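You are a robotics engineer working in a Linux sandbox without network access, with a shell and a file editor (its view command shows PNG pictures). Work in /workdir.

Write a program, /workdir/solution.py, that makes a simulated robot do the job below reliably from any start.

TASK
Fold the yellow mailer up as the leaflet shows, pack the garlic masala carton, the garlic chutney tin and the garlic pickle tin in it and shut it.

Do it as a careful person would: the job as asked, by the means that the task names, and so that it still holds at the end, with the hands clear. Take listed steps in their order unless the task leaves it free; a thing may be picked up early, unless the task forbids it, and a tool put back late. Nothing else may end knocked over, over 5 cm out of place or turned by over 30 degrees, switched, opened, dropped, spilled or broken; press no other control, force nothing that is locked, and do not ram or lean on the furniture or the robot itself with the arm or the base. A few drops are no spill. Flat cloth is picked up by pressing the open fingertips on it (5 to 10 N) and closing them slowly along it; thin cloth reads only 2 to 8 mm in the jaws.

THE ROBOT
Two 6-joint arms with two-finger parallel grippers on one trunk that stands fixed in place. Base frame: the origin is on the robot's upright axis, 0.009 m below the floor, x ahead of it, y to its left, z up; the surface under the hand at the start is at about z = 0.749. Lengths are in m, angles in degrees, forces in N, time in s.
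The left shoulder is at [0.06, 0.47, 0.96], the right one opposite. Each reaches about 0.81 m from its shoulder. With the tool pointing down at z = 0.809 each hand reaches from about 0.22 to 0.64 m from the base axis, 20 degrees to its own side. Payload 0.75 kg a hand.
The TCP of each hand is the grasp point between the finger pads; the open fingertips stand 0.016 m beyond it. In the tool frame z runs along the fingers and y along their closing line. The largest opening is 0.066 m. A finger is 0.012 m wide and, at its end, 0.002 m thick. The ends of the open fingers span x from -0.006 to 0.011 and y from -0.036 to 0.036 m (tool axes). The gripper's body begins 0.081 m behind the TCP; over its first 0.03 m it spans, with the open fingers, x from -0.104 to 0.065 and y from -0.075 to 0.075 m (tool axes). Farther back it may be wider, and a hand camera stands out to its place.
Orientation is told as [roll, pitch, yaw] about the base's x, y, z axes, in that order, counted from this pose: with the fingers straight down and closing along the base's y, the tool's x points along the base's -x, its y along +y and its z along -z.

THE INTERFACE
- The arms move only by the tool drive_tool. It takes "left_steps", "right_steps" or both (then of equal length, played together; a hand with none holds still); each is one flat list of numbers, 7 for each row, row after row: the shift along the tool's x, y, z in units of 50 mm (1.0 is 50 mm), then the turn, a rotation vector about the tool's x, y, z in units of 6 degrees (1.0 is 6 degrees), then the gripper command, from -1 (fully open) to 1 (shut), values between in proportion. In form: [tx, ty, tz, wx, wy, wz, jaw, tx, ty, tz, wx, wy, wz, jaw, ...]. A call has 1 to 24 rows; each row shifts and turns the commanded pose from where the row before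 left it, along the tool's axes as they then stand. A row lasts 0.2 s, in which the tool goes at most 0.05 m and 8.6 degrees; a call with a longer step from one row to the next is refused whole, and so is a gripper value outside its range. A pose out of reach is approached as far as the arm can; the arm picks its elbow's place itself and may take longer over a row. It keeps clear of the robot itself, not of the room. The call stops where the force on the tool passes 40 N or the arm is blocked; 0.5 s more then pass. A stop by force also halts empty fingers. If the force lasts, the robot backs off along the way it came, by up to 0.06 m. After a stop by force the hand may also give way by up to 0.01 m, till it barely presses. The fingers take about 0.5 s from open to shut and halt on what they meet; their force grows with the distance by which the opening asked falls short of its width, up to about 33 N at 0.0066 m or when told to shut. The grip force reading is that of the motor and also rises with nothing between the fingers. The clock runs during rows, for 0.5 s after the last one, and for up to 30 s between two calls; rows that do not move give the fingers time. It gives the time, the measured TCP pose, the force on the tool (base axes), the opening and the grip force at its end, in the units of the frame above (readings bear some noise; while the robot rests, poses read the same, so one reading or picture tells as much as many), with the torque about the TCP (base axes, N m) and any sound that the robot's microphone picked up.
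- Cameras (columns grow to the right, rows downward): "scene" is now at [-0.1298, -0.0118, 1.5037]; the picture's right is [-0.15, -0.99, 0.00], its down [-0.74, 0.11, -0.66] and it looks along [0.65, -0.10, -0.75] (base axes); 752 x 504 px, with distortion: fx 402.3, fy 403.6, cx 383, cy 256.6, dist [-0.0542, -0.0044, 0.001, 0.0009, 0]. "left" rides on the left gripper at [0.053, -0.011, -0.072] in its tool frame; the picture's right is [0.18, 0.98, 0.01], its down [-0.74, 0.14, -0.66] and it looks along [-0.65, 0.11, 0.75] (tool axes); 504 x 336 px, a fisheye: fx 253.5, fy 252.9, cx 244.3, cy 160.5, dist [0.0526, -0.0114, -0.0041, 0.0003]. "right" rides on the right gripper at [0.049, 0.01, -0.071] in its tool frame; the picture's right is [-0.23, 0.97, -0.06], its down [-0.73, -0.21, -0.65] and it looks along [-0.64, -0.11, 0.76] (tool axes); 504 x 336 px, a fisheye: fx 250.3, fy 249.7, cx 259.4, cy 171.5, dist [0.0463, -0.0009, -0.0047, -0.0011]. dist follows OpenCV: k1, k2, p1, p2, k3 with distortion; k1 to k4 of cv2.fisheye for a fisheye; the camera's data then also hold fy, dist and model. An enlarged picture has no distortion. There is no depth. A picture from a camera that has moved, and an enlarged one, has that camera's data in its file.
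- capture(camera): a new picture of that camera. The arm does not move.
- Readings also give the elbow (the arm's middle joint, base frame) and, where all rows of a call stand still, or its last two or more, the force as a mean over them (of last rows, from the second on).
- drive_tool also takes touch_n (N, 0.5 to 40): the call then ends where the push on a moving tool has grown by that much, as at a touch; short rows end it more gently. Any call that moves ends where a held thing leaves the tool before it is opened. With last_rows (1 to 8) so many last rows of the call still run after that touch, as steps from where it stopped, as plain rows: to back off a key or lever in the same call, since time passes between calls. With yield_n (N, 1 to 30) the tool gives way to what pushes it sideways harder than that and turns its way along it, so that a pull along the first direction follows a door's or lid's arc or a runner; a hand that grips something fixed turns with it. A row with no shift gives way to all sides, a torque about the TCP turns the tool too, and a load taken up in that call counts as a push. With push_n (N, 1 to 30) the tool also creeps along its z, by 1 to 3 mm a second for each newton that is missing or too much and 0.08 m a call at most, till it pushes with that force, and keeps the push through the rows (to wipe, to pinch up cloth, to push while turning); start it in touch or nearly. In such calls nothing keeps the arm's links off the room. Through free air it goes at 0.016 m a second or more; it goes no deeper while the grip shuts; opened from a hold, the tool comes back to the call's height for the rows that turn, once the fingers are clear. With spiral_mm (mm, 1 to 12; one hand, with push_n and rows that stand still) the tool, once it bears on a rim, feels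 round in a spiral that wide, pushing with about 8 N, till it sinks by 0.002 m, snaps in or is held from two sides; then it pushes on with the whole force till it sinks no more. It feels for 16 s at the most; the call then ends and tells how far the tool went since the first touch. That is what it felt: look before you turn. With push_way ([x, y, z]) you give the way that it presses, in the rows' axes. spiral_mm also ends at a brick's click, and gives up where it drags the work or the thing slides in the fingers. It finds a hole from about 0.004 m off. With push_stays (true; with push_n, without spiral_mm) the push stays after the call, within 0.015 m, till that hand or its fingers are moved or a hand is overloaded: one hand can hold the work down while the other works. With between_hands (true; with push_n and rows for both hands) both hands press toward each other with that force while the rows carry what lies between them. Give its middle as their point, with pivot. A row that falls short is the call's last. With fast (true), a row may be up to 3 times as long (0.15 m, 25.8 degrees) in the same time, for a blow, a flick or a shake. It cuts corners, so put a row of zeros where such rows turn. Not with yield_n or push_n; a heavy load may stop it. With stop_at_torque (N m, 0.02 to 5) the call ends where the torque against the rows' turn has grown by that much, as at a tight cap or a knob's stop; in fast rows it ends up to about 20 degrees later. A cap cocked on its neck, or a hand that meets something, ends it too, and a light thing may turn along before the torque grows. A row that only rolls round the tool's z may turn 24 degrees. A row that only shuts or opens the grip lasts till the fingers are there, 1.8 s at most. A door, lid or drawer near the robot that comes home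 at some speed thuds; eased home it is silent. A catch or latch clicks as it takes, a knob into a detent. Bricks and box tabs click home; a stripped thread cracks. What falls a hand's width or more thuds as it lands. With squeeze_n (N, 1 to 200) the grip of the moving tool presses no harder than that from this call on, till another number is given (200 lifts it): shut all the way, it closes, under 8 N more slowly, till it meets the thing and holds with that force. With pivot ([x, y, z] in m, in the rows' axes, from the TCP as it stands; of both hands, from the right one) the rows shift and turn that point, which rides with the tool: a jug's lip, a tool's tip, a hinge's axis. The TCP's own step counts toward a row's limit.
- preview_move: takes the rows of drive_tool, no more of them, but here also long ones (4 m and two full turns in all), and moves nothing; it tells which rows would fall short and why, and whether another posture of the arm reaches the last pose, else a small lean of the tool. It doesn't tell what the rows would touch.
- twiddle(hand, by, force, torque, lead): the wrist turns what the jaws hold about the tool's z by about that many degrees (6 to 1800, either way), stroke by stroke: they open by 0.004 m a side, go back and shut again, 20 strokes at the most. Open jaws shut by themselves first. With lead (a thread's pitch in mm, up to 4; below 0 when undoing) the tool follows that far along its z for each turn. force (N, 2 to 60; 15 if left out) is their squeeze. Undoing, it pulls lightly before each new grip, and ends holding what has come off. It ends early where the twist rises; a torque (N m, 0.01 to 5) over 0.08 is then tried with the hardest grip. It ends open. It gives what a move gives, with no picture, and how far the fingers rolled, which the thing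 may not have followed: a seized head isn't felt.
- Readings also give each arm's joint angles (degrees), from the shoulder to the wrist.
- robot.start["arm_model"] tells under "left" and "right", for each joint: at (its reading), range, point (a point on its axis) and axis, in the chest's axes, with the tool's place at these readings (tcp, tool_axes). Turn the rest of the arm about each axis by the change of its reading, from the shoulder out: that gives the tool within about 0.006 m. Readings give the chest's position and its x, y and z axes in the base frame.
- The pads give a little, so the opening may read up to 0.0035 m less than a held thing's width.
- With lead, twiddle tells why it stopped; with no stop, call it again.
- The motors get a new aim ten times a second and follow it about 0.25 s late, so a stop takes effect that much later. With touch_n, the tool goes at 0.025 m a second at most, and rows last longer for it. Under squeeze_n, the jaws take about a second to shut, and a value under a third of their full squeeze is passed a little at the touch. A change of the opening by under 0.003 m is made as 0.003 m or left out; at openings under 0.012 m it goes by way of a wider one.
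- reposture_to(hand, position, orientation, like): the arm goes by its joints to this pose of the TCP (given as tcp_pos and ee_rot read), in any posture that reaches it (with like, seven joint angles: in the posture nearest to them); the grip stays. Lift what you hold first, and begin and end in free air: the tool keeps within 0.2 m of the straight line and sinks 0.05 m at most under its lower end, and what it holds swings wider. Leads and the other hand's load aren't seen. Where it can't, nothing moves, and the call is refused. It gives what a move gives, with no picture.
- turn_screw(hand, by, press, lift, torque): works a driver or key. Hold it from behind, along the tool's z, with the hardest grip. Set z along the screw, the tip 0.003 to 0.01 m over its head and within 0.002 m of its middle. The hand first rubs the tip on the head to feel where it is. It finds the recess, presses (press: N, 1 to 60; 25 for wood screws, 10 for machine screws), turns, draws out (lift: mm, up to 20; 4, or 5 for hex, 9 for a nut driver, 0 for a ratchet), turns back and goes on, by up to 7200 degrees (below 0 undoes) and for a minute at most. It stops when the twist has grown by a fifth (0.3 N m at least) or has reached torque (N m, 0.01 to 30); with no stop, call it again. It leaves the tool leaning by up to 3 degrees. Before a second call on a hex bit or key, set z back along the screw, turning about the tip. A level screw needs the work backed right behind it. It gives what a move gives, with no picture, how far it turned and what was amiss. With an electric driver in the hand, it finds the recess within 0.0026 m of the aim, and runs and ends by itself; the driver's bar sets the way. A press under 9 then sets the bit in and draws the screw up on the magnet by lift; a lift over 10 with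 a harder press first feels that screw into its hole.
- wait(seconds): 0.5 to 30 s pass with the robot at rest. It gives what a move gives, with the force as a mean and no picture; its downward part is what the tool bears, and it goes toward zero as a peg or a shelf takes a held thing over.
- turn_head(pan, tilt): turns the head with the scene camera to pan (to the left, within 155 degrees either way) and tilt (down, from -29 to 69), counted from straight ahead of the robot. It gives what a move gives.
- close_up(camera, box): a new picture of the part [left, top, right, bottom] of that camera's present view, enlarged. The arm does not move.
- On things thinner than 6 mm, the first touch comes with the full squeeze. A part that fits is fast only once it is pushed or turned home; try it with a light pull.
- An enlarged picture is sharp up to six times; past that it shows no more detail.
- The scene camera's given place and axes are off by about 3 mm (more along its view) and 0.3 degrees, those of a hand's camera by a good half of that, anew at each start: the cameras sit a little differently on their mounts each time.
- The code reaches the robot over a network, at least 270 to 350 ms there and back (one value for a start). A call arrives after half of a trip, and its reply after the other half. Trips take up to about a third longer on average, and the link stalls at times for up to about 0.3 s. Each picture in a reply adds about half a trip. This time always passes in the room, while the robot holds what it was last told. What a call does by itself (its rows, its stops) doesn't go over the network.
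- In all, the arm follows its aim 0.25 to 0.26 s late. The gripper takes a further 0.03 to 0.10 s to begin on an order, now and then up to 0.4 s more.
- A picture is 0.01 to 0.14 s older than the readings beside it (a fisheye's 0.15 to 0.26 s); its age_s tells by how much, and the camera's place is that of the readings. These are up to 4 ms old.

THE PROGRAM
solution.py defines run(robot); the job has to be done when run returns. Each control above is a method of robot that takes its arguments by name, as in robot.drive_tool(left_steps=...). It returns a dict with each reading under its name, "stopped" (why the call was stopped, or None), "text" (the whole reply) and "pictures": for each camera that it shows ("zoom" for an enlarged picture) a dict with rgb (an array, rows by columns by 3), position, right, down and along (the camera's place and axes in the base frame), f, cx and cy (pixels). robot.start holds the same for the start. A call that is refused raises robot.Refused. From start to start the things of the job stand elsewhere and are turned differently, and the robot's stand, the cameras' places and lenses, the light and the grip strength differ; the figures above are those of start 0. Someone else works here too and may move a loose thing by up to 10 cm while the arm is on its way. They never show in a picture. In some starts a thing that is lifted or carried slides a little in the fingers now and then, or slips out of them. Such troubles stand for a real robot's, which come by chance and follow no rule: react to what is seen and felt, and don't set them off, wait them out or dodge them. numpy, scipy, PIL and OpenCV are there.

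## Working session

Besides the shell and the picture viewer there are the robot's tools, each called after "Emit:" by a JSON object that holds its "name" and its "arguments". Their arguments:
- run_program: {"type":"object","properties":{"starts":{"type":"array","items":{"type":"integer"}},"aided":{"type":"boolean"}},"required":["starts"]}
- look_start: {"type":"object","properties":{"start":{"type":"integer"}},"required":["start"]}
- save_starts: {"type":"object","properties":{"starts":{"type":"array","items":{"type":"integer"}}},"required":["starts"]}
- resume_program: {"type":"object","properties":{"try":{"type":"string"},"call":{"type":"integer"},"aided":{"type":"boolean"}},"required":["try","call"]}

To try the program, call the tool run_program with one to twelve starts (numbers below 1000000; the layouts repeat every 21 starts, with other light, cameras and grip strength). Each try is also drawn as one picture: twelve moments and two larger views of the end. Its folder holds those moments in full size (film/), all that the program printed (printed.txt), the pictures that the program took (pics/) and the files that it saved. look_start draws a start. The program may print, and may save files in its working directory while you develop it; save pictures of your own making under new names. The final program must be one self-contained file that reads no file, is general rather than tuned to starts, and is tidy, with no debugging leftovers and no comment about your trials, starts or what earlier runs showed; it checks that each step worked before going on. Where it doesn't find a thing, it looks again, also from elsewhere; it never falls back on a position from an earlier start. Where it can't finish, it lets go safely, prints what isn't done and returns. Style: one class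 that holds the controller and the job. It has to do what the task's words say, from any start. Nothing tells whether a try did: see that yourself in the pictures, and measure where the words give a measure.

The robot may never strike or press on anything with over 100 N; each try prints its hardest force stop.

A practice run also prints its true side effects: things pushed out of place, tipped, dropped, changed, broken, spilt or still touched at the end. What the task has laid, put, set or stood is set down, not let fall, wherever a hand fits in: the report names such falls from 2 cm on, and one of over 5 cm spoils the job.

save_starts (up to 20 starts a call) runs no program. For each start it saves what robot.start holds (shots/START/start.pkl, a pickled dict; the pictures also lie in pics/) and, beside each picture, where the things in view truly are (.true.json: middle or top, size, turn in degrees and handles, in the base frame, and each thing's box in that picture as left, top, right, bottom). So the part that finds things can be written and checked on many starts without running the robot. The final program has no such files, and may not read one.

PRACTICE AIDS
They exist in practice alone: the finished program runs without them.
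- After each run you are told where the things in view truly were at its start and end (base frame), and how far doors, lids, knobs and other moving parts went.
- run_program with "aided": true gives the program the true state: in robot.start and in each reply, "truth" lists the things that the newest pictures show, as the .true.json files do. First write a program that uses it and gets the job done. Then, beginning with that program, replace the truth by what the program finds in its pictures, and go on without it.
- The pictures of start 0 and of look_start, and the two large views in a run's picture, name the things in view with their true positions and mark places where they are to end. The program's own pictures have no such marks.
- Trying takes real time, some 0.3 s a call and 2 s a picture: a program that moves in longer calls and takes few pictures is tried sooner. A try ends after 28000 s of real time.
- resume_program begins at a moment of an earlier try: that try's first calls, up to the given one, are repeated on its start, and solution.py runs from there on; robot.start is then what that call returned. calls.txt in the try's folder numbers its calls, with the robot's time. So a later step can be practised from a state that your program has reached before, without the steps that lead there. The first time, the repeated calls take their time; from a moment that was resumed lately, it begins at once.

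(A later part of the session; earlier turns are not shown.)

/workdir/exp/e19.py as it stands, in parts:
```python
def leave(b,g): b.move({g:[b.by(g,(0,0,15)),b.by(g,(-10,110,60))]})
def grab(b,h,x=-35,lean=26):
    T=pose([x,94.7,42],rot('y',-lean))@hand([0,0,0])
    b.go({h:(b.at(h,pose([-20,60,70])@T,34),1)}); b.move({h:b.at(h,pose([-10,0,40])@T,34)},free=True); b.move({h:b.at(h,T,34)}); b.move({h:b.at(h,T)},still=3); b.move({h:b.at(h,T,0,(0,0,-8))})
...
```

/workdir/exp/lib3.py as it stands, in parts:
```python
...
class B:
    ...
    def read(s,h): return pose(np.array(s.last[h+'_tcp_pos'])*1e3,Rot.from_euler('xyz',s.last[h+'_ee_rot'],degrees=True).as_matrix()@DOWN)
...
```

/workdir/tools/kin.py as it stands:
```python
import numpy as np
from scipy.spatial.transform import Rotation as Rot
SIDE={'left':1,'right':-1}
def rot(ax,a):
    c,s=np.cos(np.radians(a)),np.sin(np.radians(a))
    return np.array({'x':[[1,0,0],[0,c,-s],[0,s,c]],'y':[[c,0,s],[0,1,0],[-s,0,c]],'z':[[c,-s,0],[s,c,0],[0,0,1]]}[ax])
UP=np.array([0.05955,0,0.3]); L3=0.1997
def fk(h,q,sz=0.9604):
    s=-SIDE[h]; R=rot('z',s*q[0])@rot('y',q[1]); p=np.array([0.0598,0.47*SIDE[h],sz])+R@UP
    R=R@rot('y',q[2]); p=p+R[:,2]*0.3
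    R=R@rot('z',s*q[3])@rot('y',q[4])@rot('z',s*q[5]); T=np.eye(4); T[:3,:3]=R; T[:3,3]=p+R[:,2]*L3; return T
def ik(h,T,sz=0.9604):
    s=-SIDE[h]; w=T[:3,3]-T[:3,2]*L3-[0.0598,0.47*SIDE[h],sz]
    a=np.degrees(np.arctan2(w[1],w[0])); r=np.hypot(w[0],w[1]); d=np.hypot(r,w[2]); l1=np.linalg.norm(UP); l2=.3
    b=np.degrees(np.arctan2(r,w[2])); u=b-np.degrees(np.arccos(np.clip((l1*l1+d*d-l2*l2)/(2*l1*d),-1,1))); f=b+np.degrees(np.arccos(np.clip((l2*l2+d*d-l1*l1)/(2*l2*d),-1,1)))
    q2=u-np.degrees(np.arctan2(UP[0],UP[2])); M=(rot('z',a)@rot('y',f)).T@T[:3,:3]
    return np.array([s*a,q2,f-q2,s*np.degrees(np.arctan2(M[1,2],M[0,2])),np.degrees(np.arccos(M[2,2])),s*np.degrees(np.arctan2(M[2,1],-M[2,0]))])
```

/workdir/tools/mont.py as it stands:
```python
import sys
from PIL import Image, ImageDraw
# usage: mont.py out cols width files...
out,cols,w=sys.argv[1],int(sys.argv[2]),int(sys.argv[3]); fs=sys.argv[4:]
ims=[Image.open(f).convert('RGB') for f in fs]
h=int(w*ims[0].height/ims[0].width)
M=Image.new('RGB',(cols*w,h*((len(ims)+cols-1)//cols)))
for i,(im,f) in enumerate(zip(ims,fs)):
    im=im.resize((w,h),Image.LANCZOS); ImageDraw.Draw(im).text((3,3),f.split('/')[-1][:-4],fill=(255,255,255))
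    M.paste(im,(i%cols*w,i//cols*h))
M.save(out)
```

```bash
cd /workdir && export OMP_NUM_THREADS=1; sed -i 's/def grab(b,h,x=-35,lean=26)/def grab(b,h,x=-40,lean=30)/' exp/e19.py && python tools/mk3.py exp/e19.py 047_start3 w2; cat exp/e11.py exp/e17.py exp/e18.py
```

```text
resume 047_start3 call 407
<l deck 5> <l deck 5> <l deck 5> open | pinched | 60 | top | MARK flap
<r j3 13> 75 | 95 | 115 | 132 | 147 | <l deck 5> <l deck 5> <l deck 8> MARK vee
<r fing-l -1, r fing-k -1> 15,147 | <r fing-l -1, r fing-k -1> 30,147 | <r fing-l -1, r fing-k -1> 45,145 | <r fing-k -1, r fing-l -1> 60,135 | <r fing-k -1> 72,112 | MARK shut
76 | 84 | 90 | 91 | free | later | MARK press
time 142
def prep(b): pass
def over(b,h,w,M,top=143):
    e=w+'e'
    b.turn(h,{w:70,e:20}); b.rep('70',0,[h]); b.turn(h,{w:110,e:0},{w:top,e:-24}); b.rep('top',1,[h]); b.turn(h,{w:top-6}); b.carry(h,M); b.turn(h,{w:top}); b.wait(15); b.rep('held',0,[h])
    b.turn(h,{w:84,e:5}); b.release(h); b.sync()
def back0(b,h=R): b.hold(OTHER[h],90,90); b.sync(); b.lift(h,88,95,56,'be')
def back(b,h=R):
    b.pinch(h,'be',(103,120),60,-1,be=45,b=9); b.unhold(OTHER[h]); b.rep('pinched',1,[h]); b.carry(h,spot(h,340,20,5)); b.rep('carried',0,[h]); over(b,h,'b',spot(OTHER[h],395,70,-24))
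def front0(b,h=L): b.hold(OTHER[h],-8,tilt=14); b.sync(); b.lift(h,-88,95,56,'fe')
def front(b,h=L):
    b.pinch(h,'fe',(-103,120),132,1,fe=54); b.unhold(OTHER[h]); b.rep('pinched',1,[h]); over(b,h,'f',spot(h,342,0,0))
def bear(b,h):
    b.pinch(h,'be',(101,128),58,-1); b.rep('pinched',0,[h]); a=b.ang[h]['b']; b.turn(h,dict(be=40,b=a),dict(be=70,b=75)); b.rep('70',0); b.turn(h,dict(be=132)); b.rep('top',1); b.wait(15); b.turn(h,dict(be=80,b=77)); b.release(h,back=30,then=(-10,40,50)); b.sync()
def fear(b,h):
    b.pinch(h,'fe',(-101,125),180,1,back=40); b.rep('pinched',0,[h]); b.turn(h,dict(fe=136)); b.rep('top',1); b.wait(15); b.turn(h,dict(fe=82)); b.release(h,back=50); b.sync()
def ears_l(b): b.hold(R); b.sync(); bear(b,L); fear(b,L)
def ears_r(b): b.unhold(R,False); b.hold(L); b.sync(); bear(b,R); fear(b,R); b.rep('end',1)
STEPS=[prep,back0,back,front0,front,ears_l,ears_r]
def up(b,h,T,d): return (pose((b.M[:3,:3]*[1,SIDE[h],1])@d)@T[0],*T[1:])
def lead(b,h,o,u,N,x=-10,lean=11):
    t=min(90,u*.85); A=dict(o=o,t=t,i=u-t); th=o+u; T=frame('i',A); tilt=np.interp(th,(90,150,185,230),(30,26,24,0)); r=np.interp(th,(150,200),(42,48))
    if th<73: p=(T@[x,228,-1.5,1])[:3]+[0,1-(60-r)*cs(73),-(60-r)*sn(73)]
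    else: p=(T@[x,168+r,-2,1])[:3]
    gap=min(62,(102-p[1])/cs(tilt)) if th>175 else 62
    F=np.array([0,-sn(max(th,73)),cs(max(th,73))])*N*[1,th<180,1]; b.set(h,**A)
    return b.at(h,pose(p,rot('y',-lean))@hand([0,0,0],tilt)@pose([0,gap/2,0]),gap,F)
def gather(b,h,to=90):
    edge=np.array([[np.interp(y,(95,127,151),(121.5,119,106)),y,0,1] for y in np.arange(100,150,.5)]); P={}
    for k,s in(('be',1),('fe',-1)):
        E=edge*[s,1,1,1]; P[k]=E[abs((E@frame(k,b.ang[h]).T)[:,0]-33*s).argmin()]
    def at(A,dz,N=0,dy=0):
        p,q=[(frame(k,A)@P[k])[:3] for k in P]; y=(p-q)/norm(p-q); z=np.cross(np.cross(y,[0,-sn(5),-cs(5)]),y); z/=norm(z)
        return b.at(h,pose((p+q)/2+[0,dy,dz],np.c_[np.cross(y,z),y,z]),norm(p-q)-2,(0,0,-N))
    A=dict(b.ang[h]); b.move({h:at(A,30)},free=True); b.move({h:at(A,10)},free=True); b.move({h:[at(A,1),at(A,-2,8)]},step=3); b.rep('on',1,[h])
    for f in (.5,1): b.move({h:at({**A,'b':A['b']+(to-A['b'])*f,'f':A['f']+(to-A['f'])*f},-3,8)},still=1); b.rep('gather',f==1,[h])

def stroke(b,h,last,keys):
    last=np.array(last); W=[]
    for k in keys:
        b.move({h:[lead(b,h,*(last+(k-last)*f),x=-16,lean=15) for f in (.33,.67,1)]},step=6); last=np.array(k); b.rep(f'{last.round()}',0,[h])
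def inside(b,h,N=10):
    at=lambda z,dy=0,F=0:b.at(h,hand([-15,44+dy,z],12,spin=-90),28,(0,0,-F))
    b.go({h:(at(110,30),1)}); b.move({h:[at(80),at(30)]},free=True); b.move({h:at(11)},free=True); b.move({h:[at(4),at(4,0,N)]},step=3)
def a1(b,h=L):
    g=OTHER[h]; b.move({h:[b.by(h,(-8,0,25)),b.by(h,(-20,120,50))],g:[b.by(g,(-20,90,50))]}); b.sync()
    b.move({g:b.at(g,hand([-20,190,120],10,spin=-90),28)}); b.move({g:b.at(g,hand([-15,75,110],10,spin=-90),28)}); inside(b,g); b.sync()
    b.lift(h,0,165,63,'t',top=76); b.pinch(h,'i',(-5,210),104,1,back=45,t=max(42,b.ang[h]['t'])); b.rep('pinched',0); b.turn(h,dict(o=45,t=30)); b.rep('45',0); b.turn(h,dict(o=92,t=5)); b.rep('90',1); b.wait(10); b.turn(h,dict(o=55,t=20)); b.release(h,back=35,then=(0,40,5)); b.sync()
def a2(b,h=L):
    g=OTHER[h]; at=lambda z,N=0:b.at(g,hand([-15,95,z],14,spin=-90),40,(0,0,-N))
    b.move({g:[b.by(g,(0,0,12)),b.by(g,(0,0,85)),at(90)]},free=True); b.move({g:at(76)},free=True); b.move({g:[at(67),at(66,6)]},step=3); b.sync()
    o=b.ang[h]['o']; u=b.ang[h]['t']+b.ang[h]['i']
    T=lead(b,h,o,u,0,-16,15); b.move({h:[up(b,h,T,(0,40,50)),up(b,h,T,(0,25,0))]},free=True)
    stroke(b,h,(o,u,0),((o,u,0),(72,48,1),(84,68,1.5),(88,88,2),(89,105,3),(90,125,3),(90,145,2),(90,168,0)))
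    at=lambda z,gap=0,N=0,y=94.7:b.at(h,pose([-16,y,z],rot('y',-15))@hand([0,0,0]),gap,(0,0,-N))
    b.move({h:at(17)},still=3,squeeze_n=200); b.rep('shut',0,[h]); b.move({h:at(11,0,10)},step=2); b.rep('down',0,[h])
    b.move({h:at(18)},step=3); b.move({h:at(18,26)},still=2); b.rep('open',1,[h])
    if b.ang[h]['t']+b.ang[h]['i']<176 and not DRY: raise SystemExit
    b.set(h,i=90); b.move({h:at(80,26)}); b.sync(); b.move({h:at(80)},free=True); b.move({h:[at(68),at(62.5,0,17)]},step=3); b.rep('ridge',0,[h])
    b.move({k:[b.by(k,(0,0,25)),b.by(k,(-10,120,40))] for k in SIDE}); b.sync(); b.rep('end',1)
STEPS=[a1,a2]
def spot(h,x,y,yaw): return pose([x,y*SIDE[h],741.3],rot('z',yaw*SIDE[h]))
def ridge(b,g,N=12,tilt=20,x=-20):
    at=lambda z,N=0,dy=0:b.at(g,hand([x,95-tilt/10+dy,z+tilt/12],tilt,spin=-90),50,(0,0,-N))
    b.go({g:(at(130,0,90),1)}); b.move({g:at(90)},free=True); b.move({g:at(76)},free=True); b.move({g:[at(67),at(65,N)]},step=3)
def leave(b,g): b.move({g:[b.by(g,(0,0,15)),b.by(g,(-10,110,60))]})
def wing(b,h):
    b.pinch(h,'w',(213,125),0,1,gap=26,back=45); b.rep('pinched',0,[h]); b.turn(h,dict(w=80)); b.rep('80',1); b.turn(h,dict(w=154)); b.rep('top',1); b.wait(15); b.turn(h,dict(w=92)); b.release(h,gap=24,back=45,then=(0,90,20)); b.sync()
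def w1(b,h=L):
    g=OTHER[h]; T=pose([-20,94.7,42],rot('y',-18))@hand([0,0,0])
    b.go({h:(b.at(h,pose([-10,20,60])@T,34),1)}); b.move({h:b.at(h,pose([0,0,40])@T,34)},free=True); b.move({h:b.at(h,T,34)}); b.move({h:b.at(h,T)},still=3)
    M=spot(R,350,0,-14); b.carrying=True; b.move({h:[b.at(h,T,M=blend(b.M,M,t)) for t in (.5,1)]},step=10,turn=3); b.M=M; b.carrying=False
    b.move({h:b.at(h,T,30)},still=2); b.move({h:[b.by(h,(-8,0,40)),b.by(h,(-20,110,80))]}); b.sync()
    ridge(b,g,14,32); b.sync(); wing(b,h)
def w2(b,h=R):
    leave(b,h); ridge(b,OTHER[h],14,32); b.sync(); wing(b,h)
def flap(b,h=R):
    b.pinch(h,'k',(286,50),64,1,spin=180,gap=30,back=60); b.rep('pinched',0,[h]); b.turn(h,dict(k=60)); b.rep('60',1); b.turn(h,dict(k=118)); b.rep('top',1); b.wait(15)
    b.turn(h,dict(k=75,l=15)); b.rep('l15',1)
def lid0(b,h=R):
    for l in (30,45,56): b.turn(h,dict(k=66,l=l)); b.rep(f'l{l}',1)
    b.wait(10); b.turn(h,dict(l=30)); b.release(h,gap=20,back=60,then=(0,60,40)); b.sync(); b.rep('end',1)
STEPS=[w1,w2,flap,lid0]
def cup(b,h,l,k,r=35,s=35,more=0,up=0,N=0,tilt=15):
    A={**b.ang[h],'l':l,'k':k,'b':90}; b.set(h,l=l,k=k)
    p=(frame('l',A)@[244.8-s,0,-1.5,1])[:3]; q=(frame('k',A)@[244.8+r,0,-1.5,1])[:3]
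    lean=np.degrees(np.arctan2(q[2]-p[2],p[0]-q[0]))
    return b.at(h,pose((p+q)/2,rot('y',lean))@hand([0,0,up],tilt,spin=-90),min(66,norm(p-q)+more),(0,0,-N))
def shut(b,h=R):
    g=OTHER[h]; b.move({g:[b.by(g,(0,25,10)),b.by(g,(-10,130,90))]}); b.sync()
    l,k=b.ang[h]['l']+b.ang[h]['b']-90,b.ang[h]['k']
    b.go({h:(b.at(h,hand([0,200,230],15,spin=-90),66),1)}); b.move({h:cup(b,h,l,k,up=50,more=8)},free=True); b.move({h:cup(b,h,l,k,up=10,more=4)},free=True); b.move({h:cup(b,h,l,k)},step=4); b.rep('on',1,[h])
    for L2,K2 in((33,75),(35,95),(38,115),(50,115),(62,115),(71,113)):
        b.move({h:[cup(b,h,l+(L2-l)*f,k+(K2-k)*f,N=5) for f in (.25,.5,.75,1)]},step=4); l,k=L2,K2; b.rep(f'{l},{k}',1,[h])
def press(b,h=R):
    def at(l,lean,gap,N=3,s=35):
        p=(frame('l',dict(b=90,l=l))@[244.8-s,0,-1.5,1])[:3]; b.set(h,l=l,k=95); return b.at(h,pose(p,rot('y',lean))@hand([-gap/2,0,0],15,spin=-90),gap,(0,0,-N))
    b.move({h:[at(73,-20,48),at(76,0,60)]},step=4,turn=4); b.rep('76',1,[h])
    for l,N in((84,4),(90,6),(91,14)): b.move({h:at(l,0,60,N)},step=3); b.rep(f'{l}',1,[h])
    b.move({h:b.by(h,(0,0,30))},step=2); b.move({h:b.by(h,(0,130,80))}); b.rep('free',1,[h]); b.wait(20); b.rep('later',1,[h])
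STEPS=[shut,press]
```

Emit:
{"name": "resume_program", "arguments": {"try": "047_start3", "call": 407, "aided": true}}

```text
start 3: the program ran to its end; ended at 1066 s after 66 calls; force stops 0; side effects: none; picture: runs/049_start3/film.png
truly, at the start (base frame, m): yellow mailer middle [0.341, 0.027, 0.741], turned -94.0 degrees; garlic masala carton middle [0.335, 0.349, 0.75], turned -116.0 degrees; yellow mailer inside top [0.345, 0.027, 0.743], turned -94.0 degrees; garlic chutney tin middle [0.393, -0.288, 0.749], turned -113.0 degrees; garlic pickle tin middle [0.505, -0.345, 0.751], turned 167.0 degrees; yellow mailer left outer wall middle [0.35, 0.157, 0.741], turned to 0.0 degrees (shut 90.0, open 0.0); yellow mailer left wall top middle [0.353, 0.192, 0.741], turned to 0.0 degrees (shut 90.0, open 0.0); yellow mailer left front ear middle [0.258, 0.156, 0.741], turned to -0.0 degrees (shut 90.0, open 0.0); yellow mailer right inner wall middle [0.328, -0.171, 0.741], turned to 0.0 degrees (shut 90.0, open 0.0); yellow mailer right wall top middle [0.33, -0.137, 0.741], turned to 0.0 degrees (shut 90.0, open 0.0); yellow mailer front wall middle [0.249, 0.034, 0.741], turned to 0.0 degrees (shut 90.0, open 0.0); yellow mailer left back ear middle [0.441, 0.143, 0.741], turned to 0.0 degrees (shut 90.0, open 0.0); yellow mailer right outer wall middle [0.332, -0.102, 0.741], turned to 0.0 degrees (shut 90.0, open 0.0); yellow mailer left inner wall middle [0.355, 0.226, 0.741], turned to 0.0 degrees (shut 90.0, open 0.0); yellow mailer back wall middle [0.434, 0.021, 0.741], turned to -0.0 degrees (shut 90.0, open 0.0); yellow mailer right front ear middle [0.241, -0.089, 0.741], turned to -0.0 degrees (shut 90.0, open 0.0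)
truly, at the end (base frame, m): yellow mailer middle [0.324, -0.02, 0.741], turned -72.0 degrees; garlic masala carton middle [0.335, 0.349, 0.75], turned -116.0 degrees; yellow mailer inside top [0.328, -0.018, 0.743], turned -72.0 degrees; garlic chutney tin middle [0.399, -0.447, 0.749], turned -112.0 degrees; garlic pickle tin middle [0.505, -0.345, 0.751], turned 167.0 degrees; yellow mailer right wall top middle [0.353, -0.11, 0.804], turned to 92.7 degrees (shut 90.0, open 0.0); yellow mailer right lid wing middle [0.351, -0.103, 0.779], turned to 89.0 degrees (shut 90.0, open 0.0); yellow mailer right outer wall middle [0.354, -0.113, 0.773], turned to 89.6 degrees (shut 90.0, open 0.0); yellow mailer right inner wall middle [0.352, -0.107, 0.773], turned to 86.6 degrees (shut 90.0, open 0.0); yellow mailer left wall top middle [0.296, 0.071, 0.805], turned to 87.1 degrees (shut 90.0, open 0.0); yellow mailer right back ear middle [0.385, -0.1, 0.771], turned to 89.6 degrees (shut 90.0, open 0.0); yellow mailer left outer wall middle [0.295, 0.074, 0.773], turned to 89.6 degrees (shut 90.0, open 0.0); yellow mailer left front ear middle [0.263, 0.061, 0.772], turned to 89.5 degrees (shut 90.0, open 0.0); yellow mailer lid middle [0.325, -0.019, 0.802], turned to 90.9 degrees (shut 90.0, open 0.0); yellow mailer left inner wall middle [0.297, 0.068, 0.774], turned to 92.3 degrees (shut 90.0, open 0.0); yellow mailer left lid wing middle [0.298, 0.064, 0.779], turned to 89.1 degrees (shut 90.0, open 0.0)
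truly, parts that move: yellow mailer left outer wall turns from 90 (shut) to 0 (open) degrees: 0 at the start, 0 to 90 on the way, 89.6 at the end; yellow mailer left wall top turns from 90 (shut) to 0 (open) degrees: 0 at the start, 0 to 87.5 on the way, 87.1 at the end; yellow mailer left front ear turns from 90 (shut) to 0 (open) degrees: -0 at the start, -0 to 89.6 on the way, 89.5 at the end; yellow mailer right inner wall turns from 90 (shut) to 0 (open) degrees: 0 at the start, 0 to 86.6 on the way, 86.6 at the end; yellow mailer right wall top turns from 90 (shut) to 0 (open) degrees: 0 at the start, 0 to 92.9 on the way, 92.7 at the end; yellow mailer front wall turns from 90 (shut) to 0 (open) degrees: 0 at the start, 0 to 89.5 on the way, 89.3 at the end; yellow mailer left back ear turns from 90 (shut) to 0 (open) degrees: 0 at the start, 0 to 89.6 on the way, 89.5 at the end; yellow mailer right outer wall turns from 90 (shut) to 0 (open) degrees: 0 at the start, 0 to 89.6 on the way, 89.6 at the end
sync M[0 0 0] y0
  ! ["left hand out of reach, approached as far as the arm can: row 4 (row 4: the arm would meet the robot's body; short by 0.004 m and 1.0 degrees)"]
sync M[-2 -1 1] y0 t1
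open #420 r[-2 1 0] w29.9 M[-1 0 1] y1 t1
pinched #422 r[-2 0 -4] w1.8 M[-1 0 1] y1 t1
60 #423 l[-1 0 0] w8.6 r[-3 -2 4] w1.8 M[0 1 2] y1 t1 l3 k54
top #425 l[-1 0 0] w8.6 r[-2 -1 4] w1.8 M[1 2 0] y2 k94
sync M[1 2 1] y2 k53
MARK flap 431
75 #437 r[3 1 3] w53.8 M[0 0 0] y0 k72
95 #439 r[-1 0 2] w51.0 M[0 0 0] y0 k93
115 #441 r[-3 0 -4] w45.2 M[0 0 0] y0 l6 k122
132 #443 r[-1 0 -1] w33.8 M[0 0 0] y0 l1 k134
147 #445 r[3 1 5] w23.9 M[0 0 0] y0 k147
sync M[0 0 0] y1
MARK vee 450
15,147 #452 r[0 8 -8] w25.2 M[-3 -5 0] y0 b91 l12 k154
30,147 #454 r[-1 7 -7] w25.5 M[-7 -6 0] y0 l29
45,145 #456 r[2 5 0] w25.5 M[-9 -5 0] y0 l40
60,135 #458 r[3 3 0] w30.7 M[-13 -5 0] y0 l56 k149
72,112 #460 r[2 2 0] w40.0 M[-16 -4 0] y0 l70 k136
MARK shut 460
76 #462 r[5 3 1] w60.3 M[-17 -4 0] y0 k102
84 #464 r[3 3 -1] w60.3 M[-18 -5 0] y0 Lw89 l83 k96
90 #466 r[2 4 -1] w59.8 M[-20 -5 0] y0 l91 k93
91 #468 r[2 4 0] w59.8 M[-20 -5 0] y0
free #471 r[3 0 0] w60.3 M[-21 -8 0] y0
later #473 r[3 1 0] w60.3 M[-21 -8 0] y0
MARK press 473
```

```bash
cd /workdir && cat tools/last.sh; ls runs/049_start3/pics | grep png | tr '\n' ' '; tools/last.sh 1 20 5 360
```

```text
#!/bin/bash
# last.sh first count [cols] [width]: montage of zoom pictures of the newest run
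d=$(ls -d /workdir/runs/* | tail -1)
python /workdir/tools/mont.py /workdir/v/a.png ${3:-2} ${4:-560} $(ls $d/pics/*_${5:-zoom}.png | sort -V | tail -n +$1 | head -$2)
475_scene.png 477_scene.png 484_scene.png 493_zoom.png 499_scene.png 505_zoom.png 507_zoom.png 509_zoom.png 511_zoom.png 513_zoom.png 518_scene.png 520_zoom.png 522_zoom.png 524_zoom.png 526_zoom.png 528_zoom.png 530_zoom.png 532_zoom.png 534_zoom.png 536_zoom.png 539_zoom.png 542_zoom.png 
```

View /workdir/v/a.png

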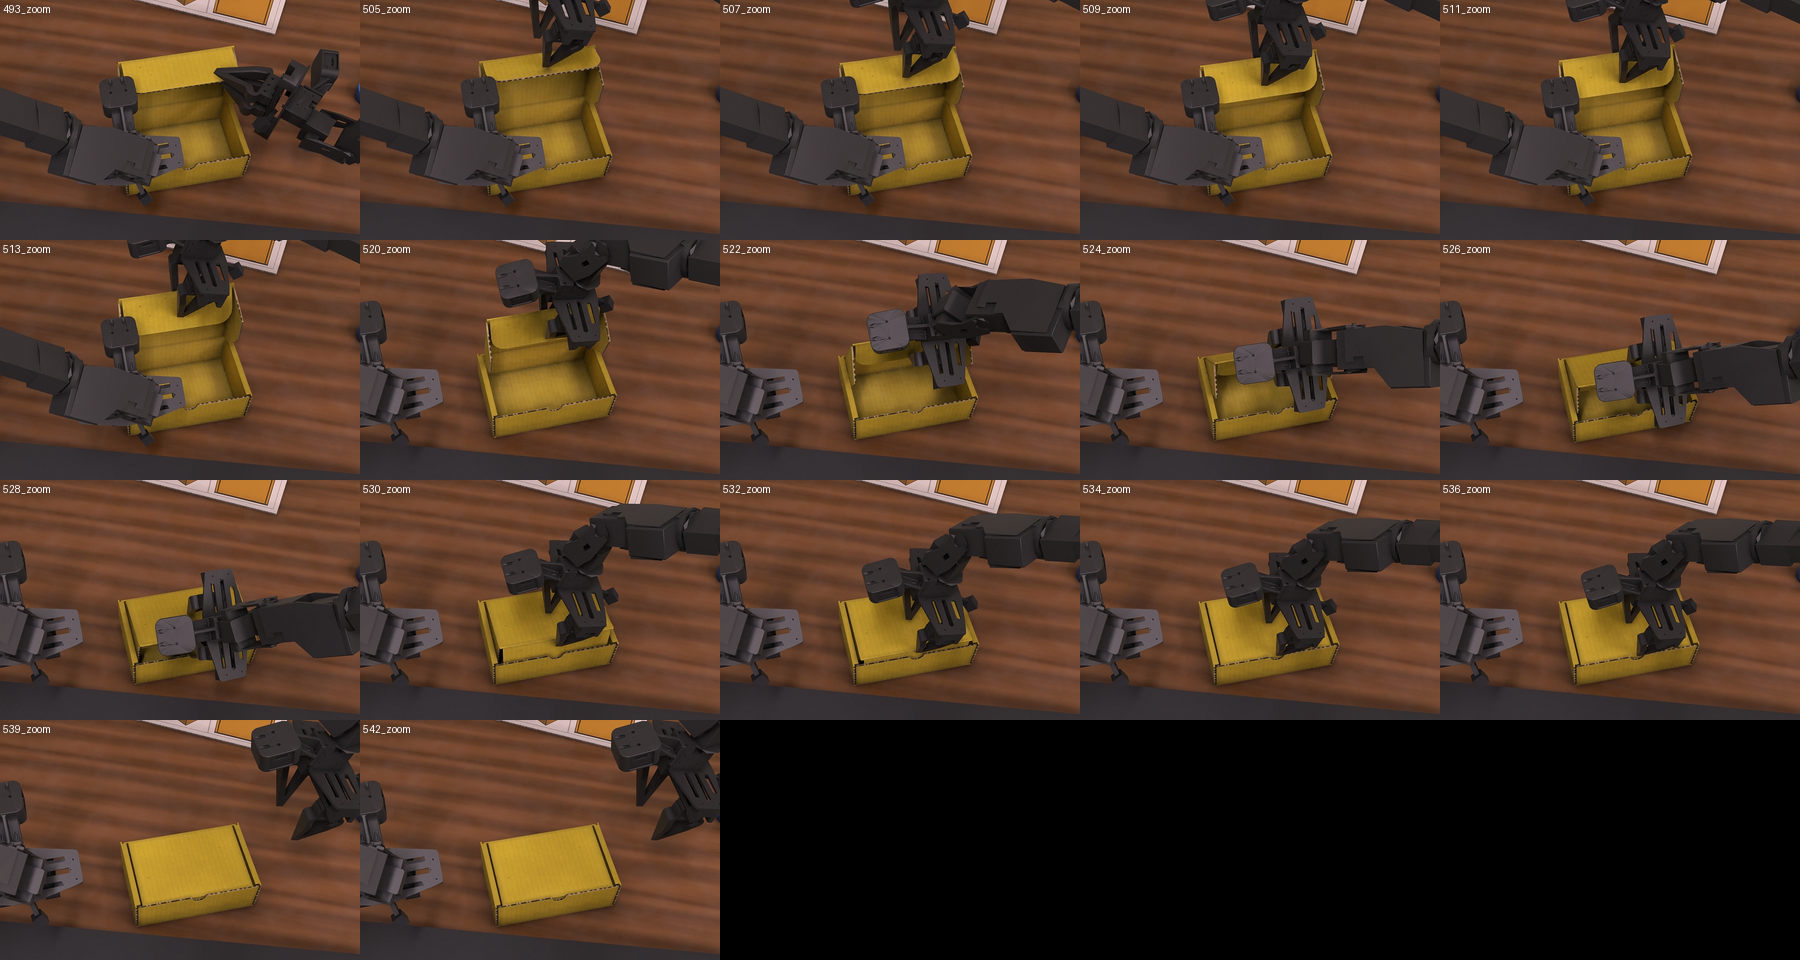

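```bash
cd /workdir
cat tools/flatfit.py tools/calfit.py; ls src; python - <<'E'
import json,glob,collections
c=collections.Counter()
for f in glob.glob('shots/*/pics/*scene.true.json'):
    d=json.load(open(f)); 
    for t in (d if isinstance(d,list) else d['things']):
        if 'mailer' not in t['name']: c[t['name']]+=1
print(c)
E
python tools/mont.py v/a.png 5 376 $(for i in $(seq 0 19); do ls shots/$i/pics/*scene.png; done)
```

```text
import sys; sys.path[:0]=['tools','exp']
import cv2, numpy as np, pickle
from kin import *; from lib0 import *
from scipy.optimize import least_squares
from scipy.ndimage import map_coordinates as mc, distance_transform_edt as edt
half=[(300.3,0),(300.3,62),(298.8,69.7),(294.4,76.1),(288,80.5),(280,82),(244.8,82),(244.8,87),(237.5,87),(217,140),(176.5,140),(150,122),(139,112),(131,100),(127,87),(124.8,87),(124.8,95),(121.5,95),(119,127),(106,151),(69.5,151),(65.8,147.5),(65.8,95),(61.5,95),(61.5,161.3),(58.5,161.3),(58.5,168),(55.5,228),(-55.5,228),(-58.5,168),(-58.5,161.3),(-61.5,161.3),(-61.5,95),(-65.8,95),(-65.8,147.5),(-69.5,151),(-106,151),(-119,127),(-121.5,95),(-124,95),(-124,11),(-116,8),(-113,0)]
loops=[half+[(x,-y) for x,y in half[-2:0:-1]]]+[[(a*19.5,b*88.8),(a*19.5,b*93.8),(a*45,b*93.8),(a*45,b*88.8)][::a*b] for a in(1,-1) for b in(1,-1)]
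P=[];N=[]
for l in loops:
    l=np.array(l,float)
    for a,b in zip(l,np.roll(l,-1,0)):
        n=int(np.linalg.norm(b-a)//4); d=(b-a)/np.linalg.norm(b-a)
        for i in range(n): P.append([*(a+(b-a)*(i+.5)/n),1.5]); N.append([d[1],-d[0],0])
P=np.array(P)/1e3;N=np.array(N)
def project(c,T,P):
    d=(P-T[:3,3])@T[:3,:3]; r=np.hypot(d[:,0],d[:,1]); t=np.arctan2(r,d[:,2]); k=c['dist']; t2=np.minimum(t,1.5)**2
    s=t*(1+t2*(k[0]+t2*(k[1]+t2*(k[2]+t2*k[3]))))/r
    return np.c_[c['cx']+c['f']*s*d[:,0],c['cy']+c['fy']*s*d[:,1]]
def camT(c): return pose(c['position'],Rot.from_matrix(np.c_[c['right'],c['down'],c['along']]).as_matrix())
def fit(c,M):
    im=cv2.GaussianBlur(c['rgb'].astype('f4'),(0,0),0.7); y=im[...,1]-im[...,2]; y/=np.percentile(y,85)
    m=y>0.55; fing=cv2.dilate(cv2.morphologyEx(((im[...,0]-im[...,2]<14)&(im.max(2)<80)).astype('u1'),cv2.MORPH_OPEN,np.ones((11,11))),np.ones((9,9)))>0
    edge=(cv2.morphologyEx(m.astype('u1'),cv2.MORPH_GRADIENT,np.ones((2,2)))>0)&~fing; D=np.minimum(edt(~edge),8)
    W=P@M[:3,:3].T+M[:3,3]; Wn=W+N@M[:3,:3].T*1e-3; T0=camT(c)
    def TT(x): return pose(T0[:3,3]+x[:3]/1e3,Rot.from_rotvec(x[3:],degrees=True).as_matrix()@T0[:3,:3])
    rs=np.random.RandomState(0); mu=np.zeros(6); sg=np.diag([5,5,5,3,3,3.])**2
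    for it in range(7):
        X=rs.multivariate_normal(mu,sg,500); s=[mc(D,project(c,TT(x),W).T[::-1],order=1,cval=8).mean() for x in X]; E=X[np.argsort(s)[:25]]; mu=E.mean(0); sg=np.cov(E.T)*1.5
    x=E[0]
    for rng in(5,3,2,2):
        u=project(c,TT(x),W); t=project(c,TT(x),W+np.cross(Wn-W,[0,0,1]))-u; n=np.c_[t[:,1],-t[:,0]]; n*=(np.sign(((project(c,TT(x),Wn)-u)*n).sum(1))/np.linalg.norm(n,axis=1))[:,None]
        o=np.arange(-rng,rng+.1,.2); S=u[:,None]+n[:,None]*o[:,None]; f=lambda S:mc(y,S.T[::-1],order=1).T
        g=f(S-n[:,None]*.7)-f(S+n[:,None]*.7); k=g.argmax(1); ok=(g.max(1)>.12)&(k>0)&(k<len(o)-1)&(mc(fing*1.,S.T[::-1],order=0,cval=1).max(0)==0)
        tg=u+n*o[k,None]
        r=least_squares(lambda x:((project(c,TT(x),W)-tg)*n).sum(1)[ok],x,loss='cauchy',f_scale=.5); x=r.x
    return TT(x),T0,np.median(abs(r.fun)),ok.sum(),project(c,TT(x),W)
def mailer(truth):
    t={x['name']:x for x in truth}; A=[[0,0]];Bq=[t['yellow mailer']['centre'][:2]]
    for n,p in {'left inner wall':(0,168.1),'right inner wall':(0,-168.1),'left wall top':(0,161.3),'right wall top':(0,-161.3),'left back ear':(93.7,95),'right back ear':(93.7,-95),'left front ear':(-93.7,95),'right front ear':(-93.7,-95)}.items():
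        if 'yellow mailer '+n in t: A.append(np.array(p)/1e3); Bq.append(t['yellow mailer '+n]['pivot'][:2])
    A=np.array(A)@[1,1j];Bq=np.array(Bq)@[1,1j]; a=np.angle(((Bq-Bq.mean())*np.conj(A-A.mean())).sum()); o=Bq.mean()-np.exp(1j*a)*A.mean()
    return pose([o.real,o.imag,np.mean(t['yellow mailer']['foot_top_z']+[t['yellow mailer']['centre'][2]])],rot('z',np.degrees(a)))
if __name__=='__main__':
    L=pickle.load(open(sys.argv[1]+'/log.pkl','rb')); M=mailer(L[0]['reply']['truth']); out=[]
    for l in L:
        for h,c in l['reply'].get('pictures',{}).items():
            if h in SIDE:
                T,T0,e,n,u=fit(c,M); r=l['last']; X=pose(r[h+'_tcp_pos'],rpy(*r[h+'_ee_rot'])); Xt=T@np.linalg.inv(T0)@X
                print(h[0],np.delete(r[h+'_joint angles'],2).round(),f'e{e:.2f} n{n}','tcp',(Xt-X)[:3,3]*1e3,'rot(tool)',np.degrees(rv(X[:3,:3].T@Xt[:3,:3])))
                out.append((h,X,Xt,e,n,l['cmd'][h]))
    pickle.dump(out,open(sys.argv[1].split('/')[-1]+'_fit.pkl','wb'))
import sys; sys.path[:0]=['tools','exp']
from kin import *; from lib0 import *
from scipy.optimize import least_squares
np.set_printoptions(precision=2,suppress=True,linewidth=200)
O=pickle.load(open(sys.argv[1],'rb')); h=sys.argv[2]; O=[o for o in O if o[0]==h and o[4]>100 and np.linalg.norm((o[1]-o[2])[:3,3])<.04]
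def model(x,X,mode):
    q=ik(h,X); T=fk(h,q+x[:6])
    if 'b' in mode: T[:3,3]+=x[6:9]/1e3
    if 't' in mode: T[:3,3]+=T[:3,:3]@x[9:12]/1e3
    if 'B' in mode:
        R=Rot.from_rotvec(x[12:15],degrees=True).as_matrix(); c=np.array([.4,0,.8]); T=pose(c-R@c,R)@T
    return T
for mode in('','b','t','bt','bB'):
    def res(x): return np.array([np.r_[(model(x,o[1],mode)-o[2])[:3,3]*1e3,3*np.degrees(rv(o[2][:3,:3].T@model(x,o[1],mode)[:3,:3]))] for o in O])
    r=least_squares(lambda x:np.r_[res(x).ravel(),x*.03],np.zeros(15),loss='soft_l1'); print(mode,r.x,np.sqrt((res(r.x)**2).mean(0)))
    if mode in sys.argv[3:]: print(res(r.x))
Counter({'garlic masala carton': 20, 'garlic chutney tin': 20, 'garlic pickle tin': 20})
```

View /workdir/v/a.png

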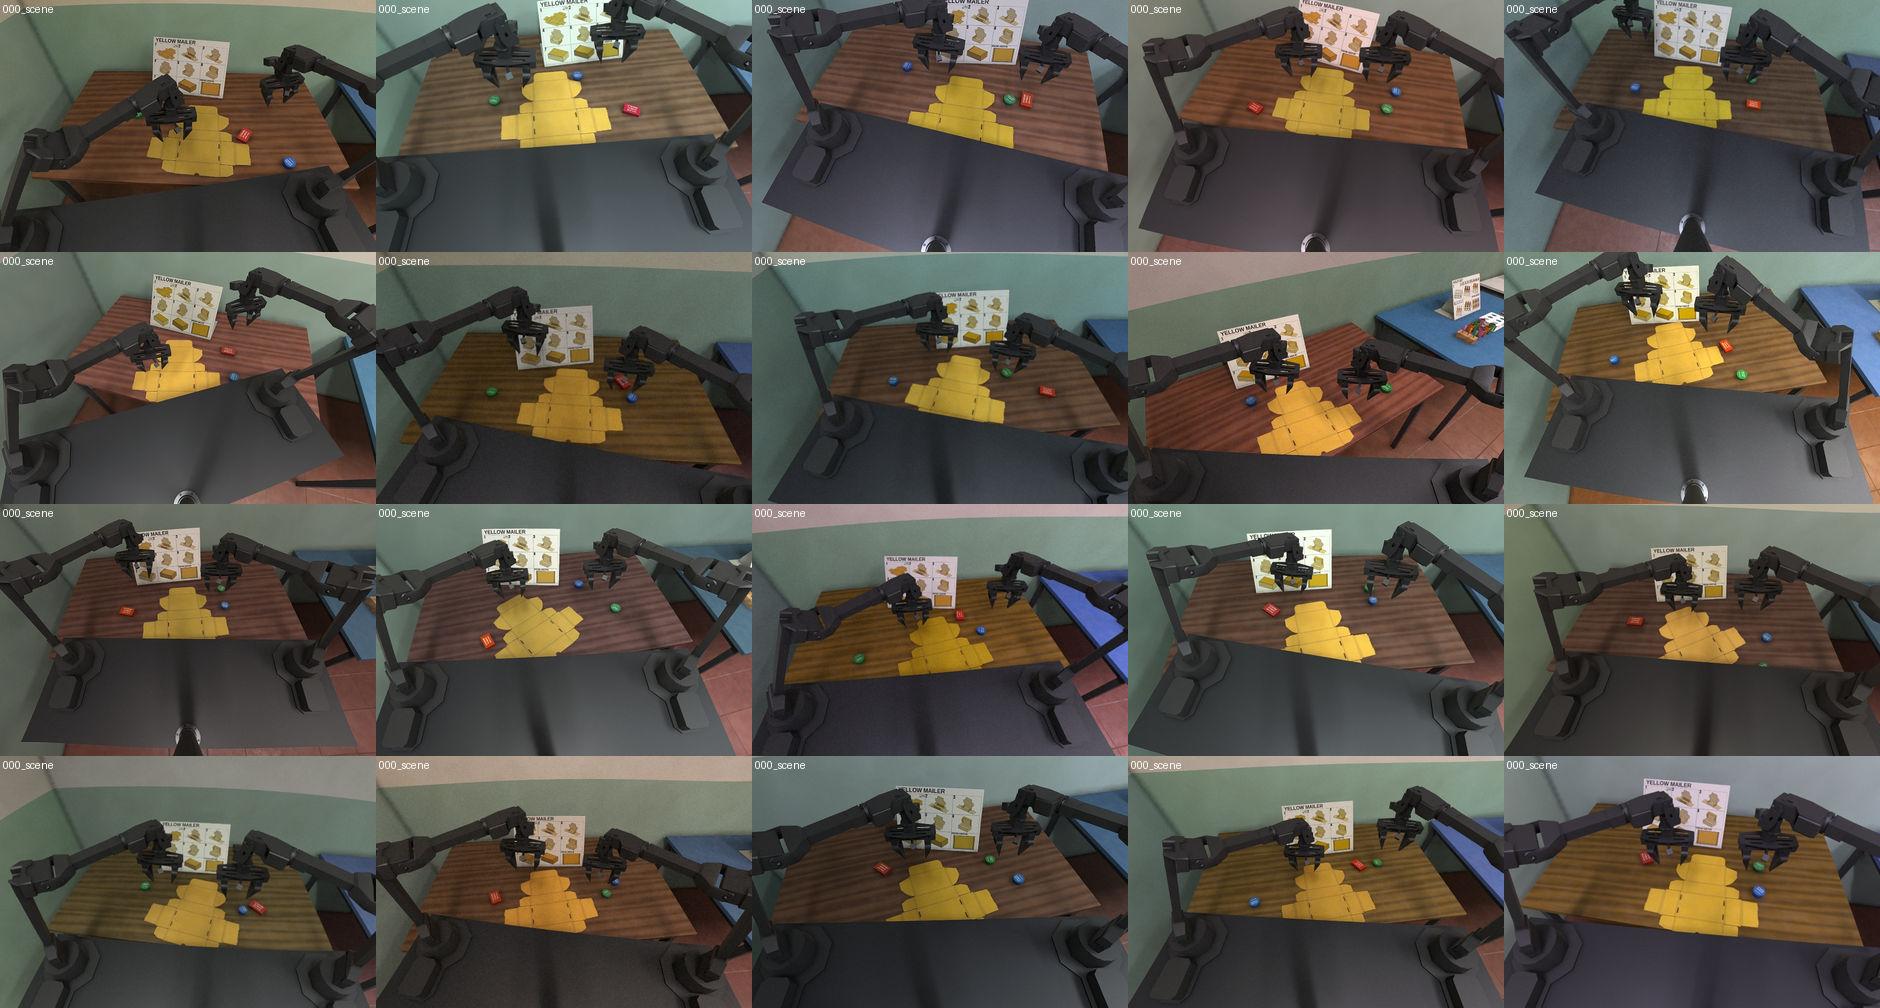

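```bash
cd /workdir && cat tools/rect.py; python - <<'E'
import pickle,json
s=pickle.load(open('shots/8/start.pkl','rb'))
print({k:v for k,v in s['pictures']['scene'].items() if k!='rgb'}); print({k:v for k,v in s['pictures']['left'].items() if k!='rgb'}); print([k for k in s])
d=json.load(open('shots/8/pics/000_scene.true.json'))
for t in d[:6]: print(t)
for i in range(20):
    s=pickle.load(open(f'shots/{i}/start.pkl','rb')); c=s['pictures']['scene']; print(i,c['position'],c['f'],s['head pan, tilt'])
print(open('runs/049_start3/pics/542_zoom.json').read())
E
ls runs/049_start3/pics | head -5
```

```text
import json,sys,cv2,numpy as np
c=json.load(open('runs/002_start0/pics/006_zoom.json')); im=cv2.imread('runs/002_start0/pics/006_zoom.png')
a=np.radians(-14.25); k=2.6
ys,xs=np.meshgrid(np.arange(250,-250,-1/k),np.arange(320,-140,-1/k))
P=np.stack([0.3847+(np.cos(a)*xs-np.sin(a)*ys)/1e3,-0.1245+(np.sin(a)*xs+np.cos(a)*ys)/1e3,0*xs+0.752],-1)-c['position']
u=c['cx']+c['f']*(P@c['right'])/(P@c['along']); v=c['cy']+c['f']*(P@c['down'])/(P@c['along'])
o=cv2.remap(im,u.astype('f4'),v.astype('f4'),cv2.INTER_CUBIC)
m=(o[...,1].astype(float)/(o[...,2]+1.)>0.7)&(o[...,1]>70)&(o[...,2]>80)&(o[...,0]<60)
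cs,_=cv2.findContours(m.astype('u1'),cv2.RETR_CCOMP,cv2.CHAIN_APPROX_NONE)
for cc in cs:
    if cv2.contourArea(cc)>200:
        p=cv2.approxPolyDP(cc,1.6,True)[:,0]; print([(round(320-int(b)/k,1),round(250-int(a_)/k,1)) for a_,b in p])
cv2.imwrite('v/a.png',np.clip(o*1.6,0,255))
{'position': array([-0.1265,  0.0033,  1.5078]), 'right': array([ 0.039 , -0.9992,  0.    ]), 'down': array([-0.7176, -0.028 , -0.6959]), 'along': array([ 0.6954,  0.0271, -0.7182]), 'f': 403.1, 'cx': 369.7, 'cy': 262.7, 'fy': 401.8, 'dist': array([-0.0454, -0.0015, -0.0006, -0.0002,  0.    ]), 'model': 'radial', 'age_s': 0.096}
{'position': array([0.2785, 0.1265, 1.0831]), 'right': array([-0.2287,  0.9701,  0.0814]), 'down': array([0.7554, 0.1242, 0.6434]), 'along': array([ 0.614 ,  0.2086, -0.7612]), 'f': 259.6, 'cx': 253.4, 'cy': 168.8, 'fy': 259.0, 'dist': array([-0.0023,  0.0097, -0.0049, -0.0002]), 'model': 'fisheye', 'age_s': 0.223}
['stopped', 'text', 'clock', 'left_tcp_pos', 'left_ee_rot', 'left_ft_force', 'left_ft_torque', 'left_gripper_width', 'left_grasp_force', 'left_joint angles', 'left_elbow', 'right_tcp_pos', 'right_ee_rot', 'right_ft_force', 'right_ft_torque', 'right_gripper_width', 'right_grasp_force', 'right_joint angles', 'right_elbow', 'chest position', 'chest axes', 'head pan, tilt', 'pictures', 'arm_model']
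475_scene.json
475_scene.png
477_scene.json
477_scene.png
484_scene.jsonTraceback (most recent call last):
  File "<stdin>", line 5, in <module>
KeyError: slice(None, 6, None)
```

```bash
cd /workdir && export OMP_NUM_THREADS=1; python - <<'E'
import pickle,json,numpy as np,cv2
d=json.load(open('shots/8/pics/000_scene.true.json')); print(d.keys())
for t in d['things'][:6]: print(t)
print(open('runs/049_start3/pics/542_zoom.json').read())
O=[]
for i in range(20):
    s=pickle.load(open(f'shots/{i}/start.pkl','rb')); c=s['pictures']['scene']; print(i,c['position'],c['f'],s['head pan, tilt'],end=' | ')
    ys,xs=np.meshgrid(np.arange(760,-760,-4.),np.arange(1000,100,-4.))
    P=(np.stack([xs,ys,0*xs+740],-1)/1e3-c['position'])@np.c_[c['right'],c['down'],c['along']]; x,y=P[...,0]/P[...,2],P[...,1]/P[...,2]; r=x*x+y*y; k=1+c['dist'][0]*r+c['dist'][1]*r*r
    o=cv2.remap(c['rgb'][...,::-1].copy(),(c['cx']+c['f']*x*k).astype('f4'),(c['cy']+c['fy']*y*k).astype('f4'),1); o=np.clip(o*(90/o.mean()),0,255).astype('u1')
    for x in(200,400,600,800):
        for y in range(-600,601,200): cv2.circle(o,((760-y)//4,(1000-x)//4),2,(255,255,0) if y else (0,0,255),-1)
    cv2.putText(o,str(i),(3,18),0,.6,(255,255,255),2); O.append(o)
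cv2.imwrite('v/a.png',np.vstack([np.hstack(O[i:i+5]) for i in range(0,20,5)]))
E
```

```text
dict_keys(['time_s', 'things'])
{'name': 'yellow mailer', 'centre': [0.343, 0.028, 0.733], 'size': [0.196, 0.123, 0.003], 'yaw': -64.0, 'tilt': 0, 'foot_top_z': [0.732, 0.735], 'box': [315, 319, 420, 395]}
{'name': 'garlic masala carton', 'centre': [0.637, -0.146, 0.742], 'size': [0.074, 0.048, 0.02], 'yaw': -34.0, 'tilt': 0, 'foot_top_z': [0.732, 0.752], 'box': [422, 252, 451, 270]}
{'name': 'yellow mailer inside', 'top': [0.347, 0.03, 0.735], 'size': [0.152, 0.096], 'yaw': -64.0}
{'name': 'garlic chutney tin', 'centre': [0.596, -0.352, 0.742], 'size': [0.056, 0.056, 0.021], 'yaw': -136.0, 'tilt': 0, 'foot_top_z': [0.732, 0.753], 'box': [505, 263, 529, 283]}
{'name': 'garlic pickle tin', 'centre': [0.482, 0.329, 0.743], 'size': [0.051, 0.051, 0.022], 'yaw': 135.0, 'tilt': 0, 'foot_top_z': [0.732, 0.754], 'box': [235, 289, 258, 310]}
{'name': 'yellow mailer right front ear', 'centre': [0.314, -0.122, 0.733], 'handles': [[0.328, -0.14, 0.733]], 'moves': 'turns', 'axis': [-0.9, -0.44, 0.0], 'pivot': [0.301, -0.098, 0.733], 'now': -0.0, 'shut_open': [90.0, 0.0], 'box': [419, 355, 452, 386]}
{"position": [-0.1423, 0.0071, 1.488], "right": [0.1085, -0.9941, 0.0], "down": [-0.8721, -0.0952, -0.48], "along": [0.4772, 0.0521, -0.8773], "f": 1083.5, "cx": 295.3, "cy": 396.4, "age_s": 0.05}
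0 [-0.1298 -0.0118  1.5037] 402.3 [-8.7, 48.8] | 1 [-0.138  -0.0048  1.4922] 417.7 [-4.0, 57.8] | 2 [-0.1465  0.0167  1.4858] 393.1 [15.4, 63.3] | 3 [-0.1423  0.0071  1.488 ] 371.4 [6.2, 61.3] | 4 [-0.146   0.0141  1.4857] 338.2 [13.0, 63.5] | 5 [-0.1406 -0.0204  1.4926] 334.7 [-17.1, 57.4] | 6 [-0.131   0.0173  1.5035] 400.1 [12.8, 49.0] | 7 [-0.1349  0.0146  1.4974] 367.5 [11.4, 53.6] | 8 [-0.1265  0.0033  1.5078] 403.1 [2.3, 45.9] | 9 [-0.1402  0.006   1.49  ] 343.4 [5.1, 59.6] | 10 [-1.4180e-01  5.0000e-04  1.4882e+00] 320.0 [0.5, 61.2] | 11 [-0.1373 -0.0039  1.493 ] 370.9 [-3.1, 57.1] | 12 [-0.1312 -0.0071  1.5009] 346.5 [-5.4, 50.9] | 13 [-0.138   0.0127  1.4933] 377.9 [10.4, 56.8] | 14 [-0.1337  0.0058  1.4973] 353.3 [4.5, 53.6] | 15 [-0.1266  0.0055  1.5078] 352.6 [3.9, 45.9] | 16 [-0.1293  0.0099  1.5041] 344.2 [7.2, 48.6] | 17 [-0.1339 -0.002   1.497 ] 407.2 [-1.6, 53.9] | 18 [-0.1312  0.0043  1.5006] 342.6 [3.2, 51.2] | 19 [-0.1317  0.0072  1.5003] 426.9 [5.5, 51.4] | 
```

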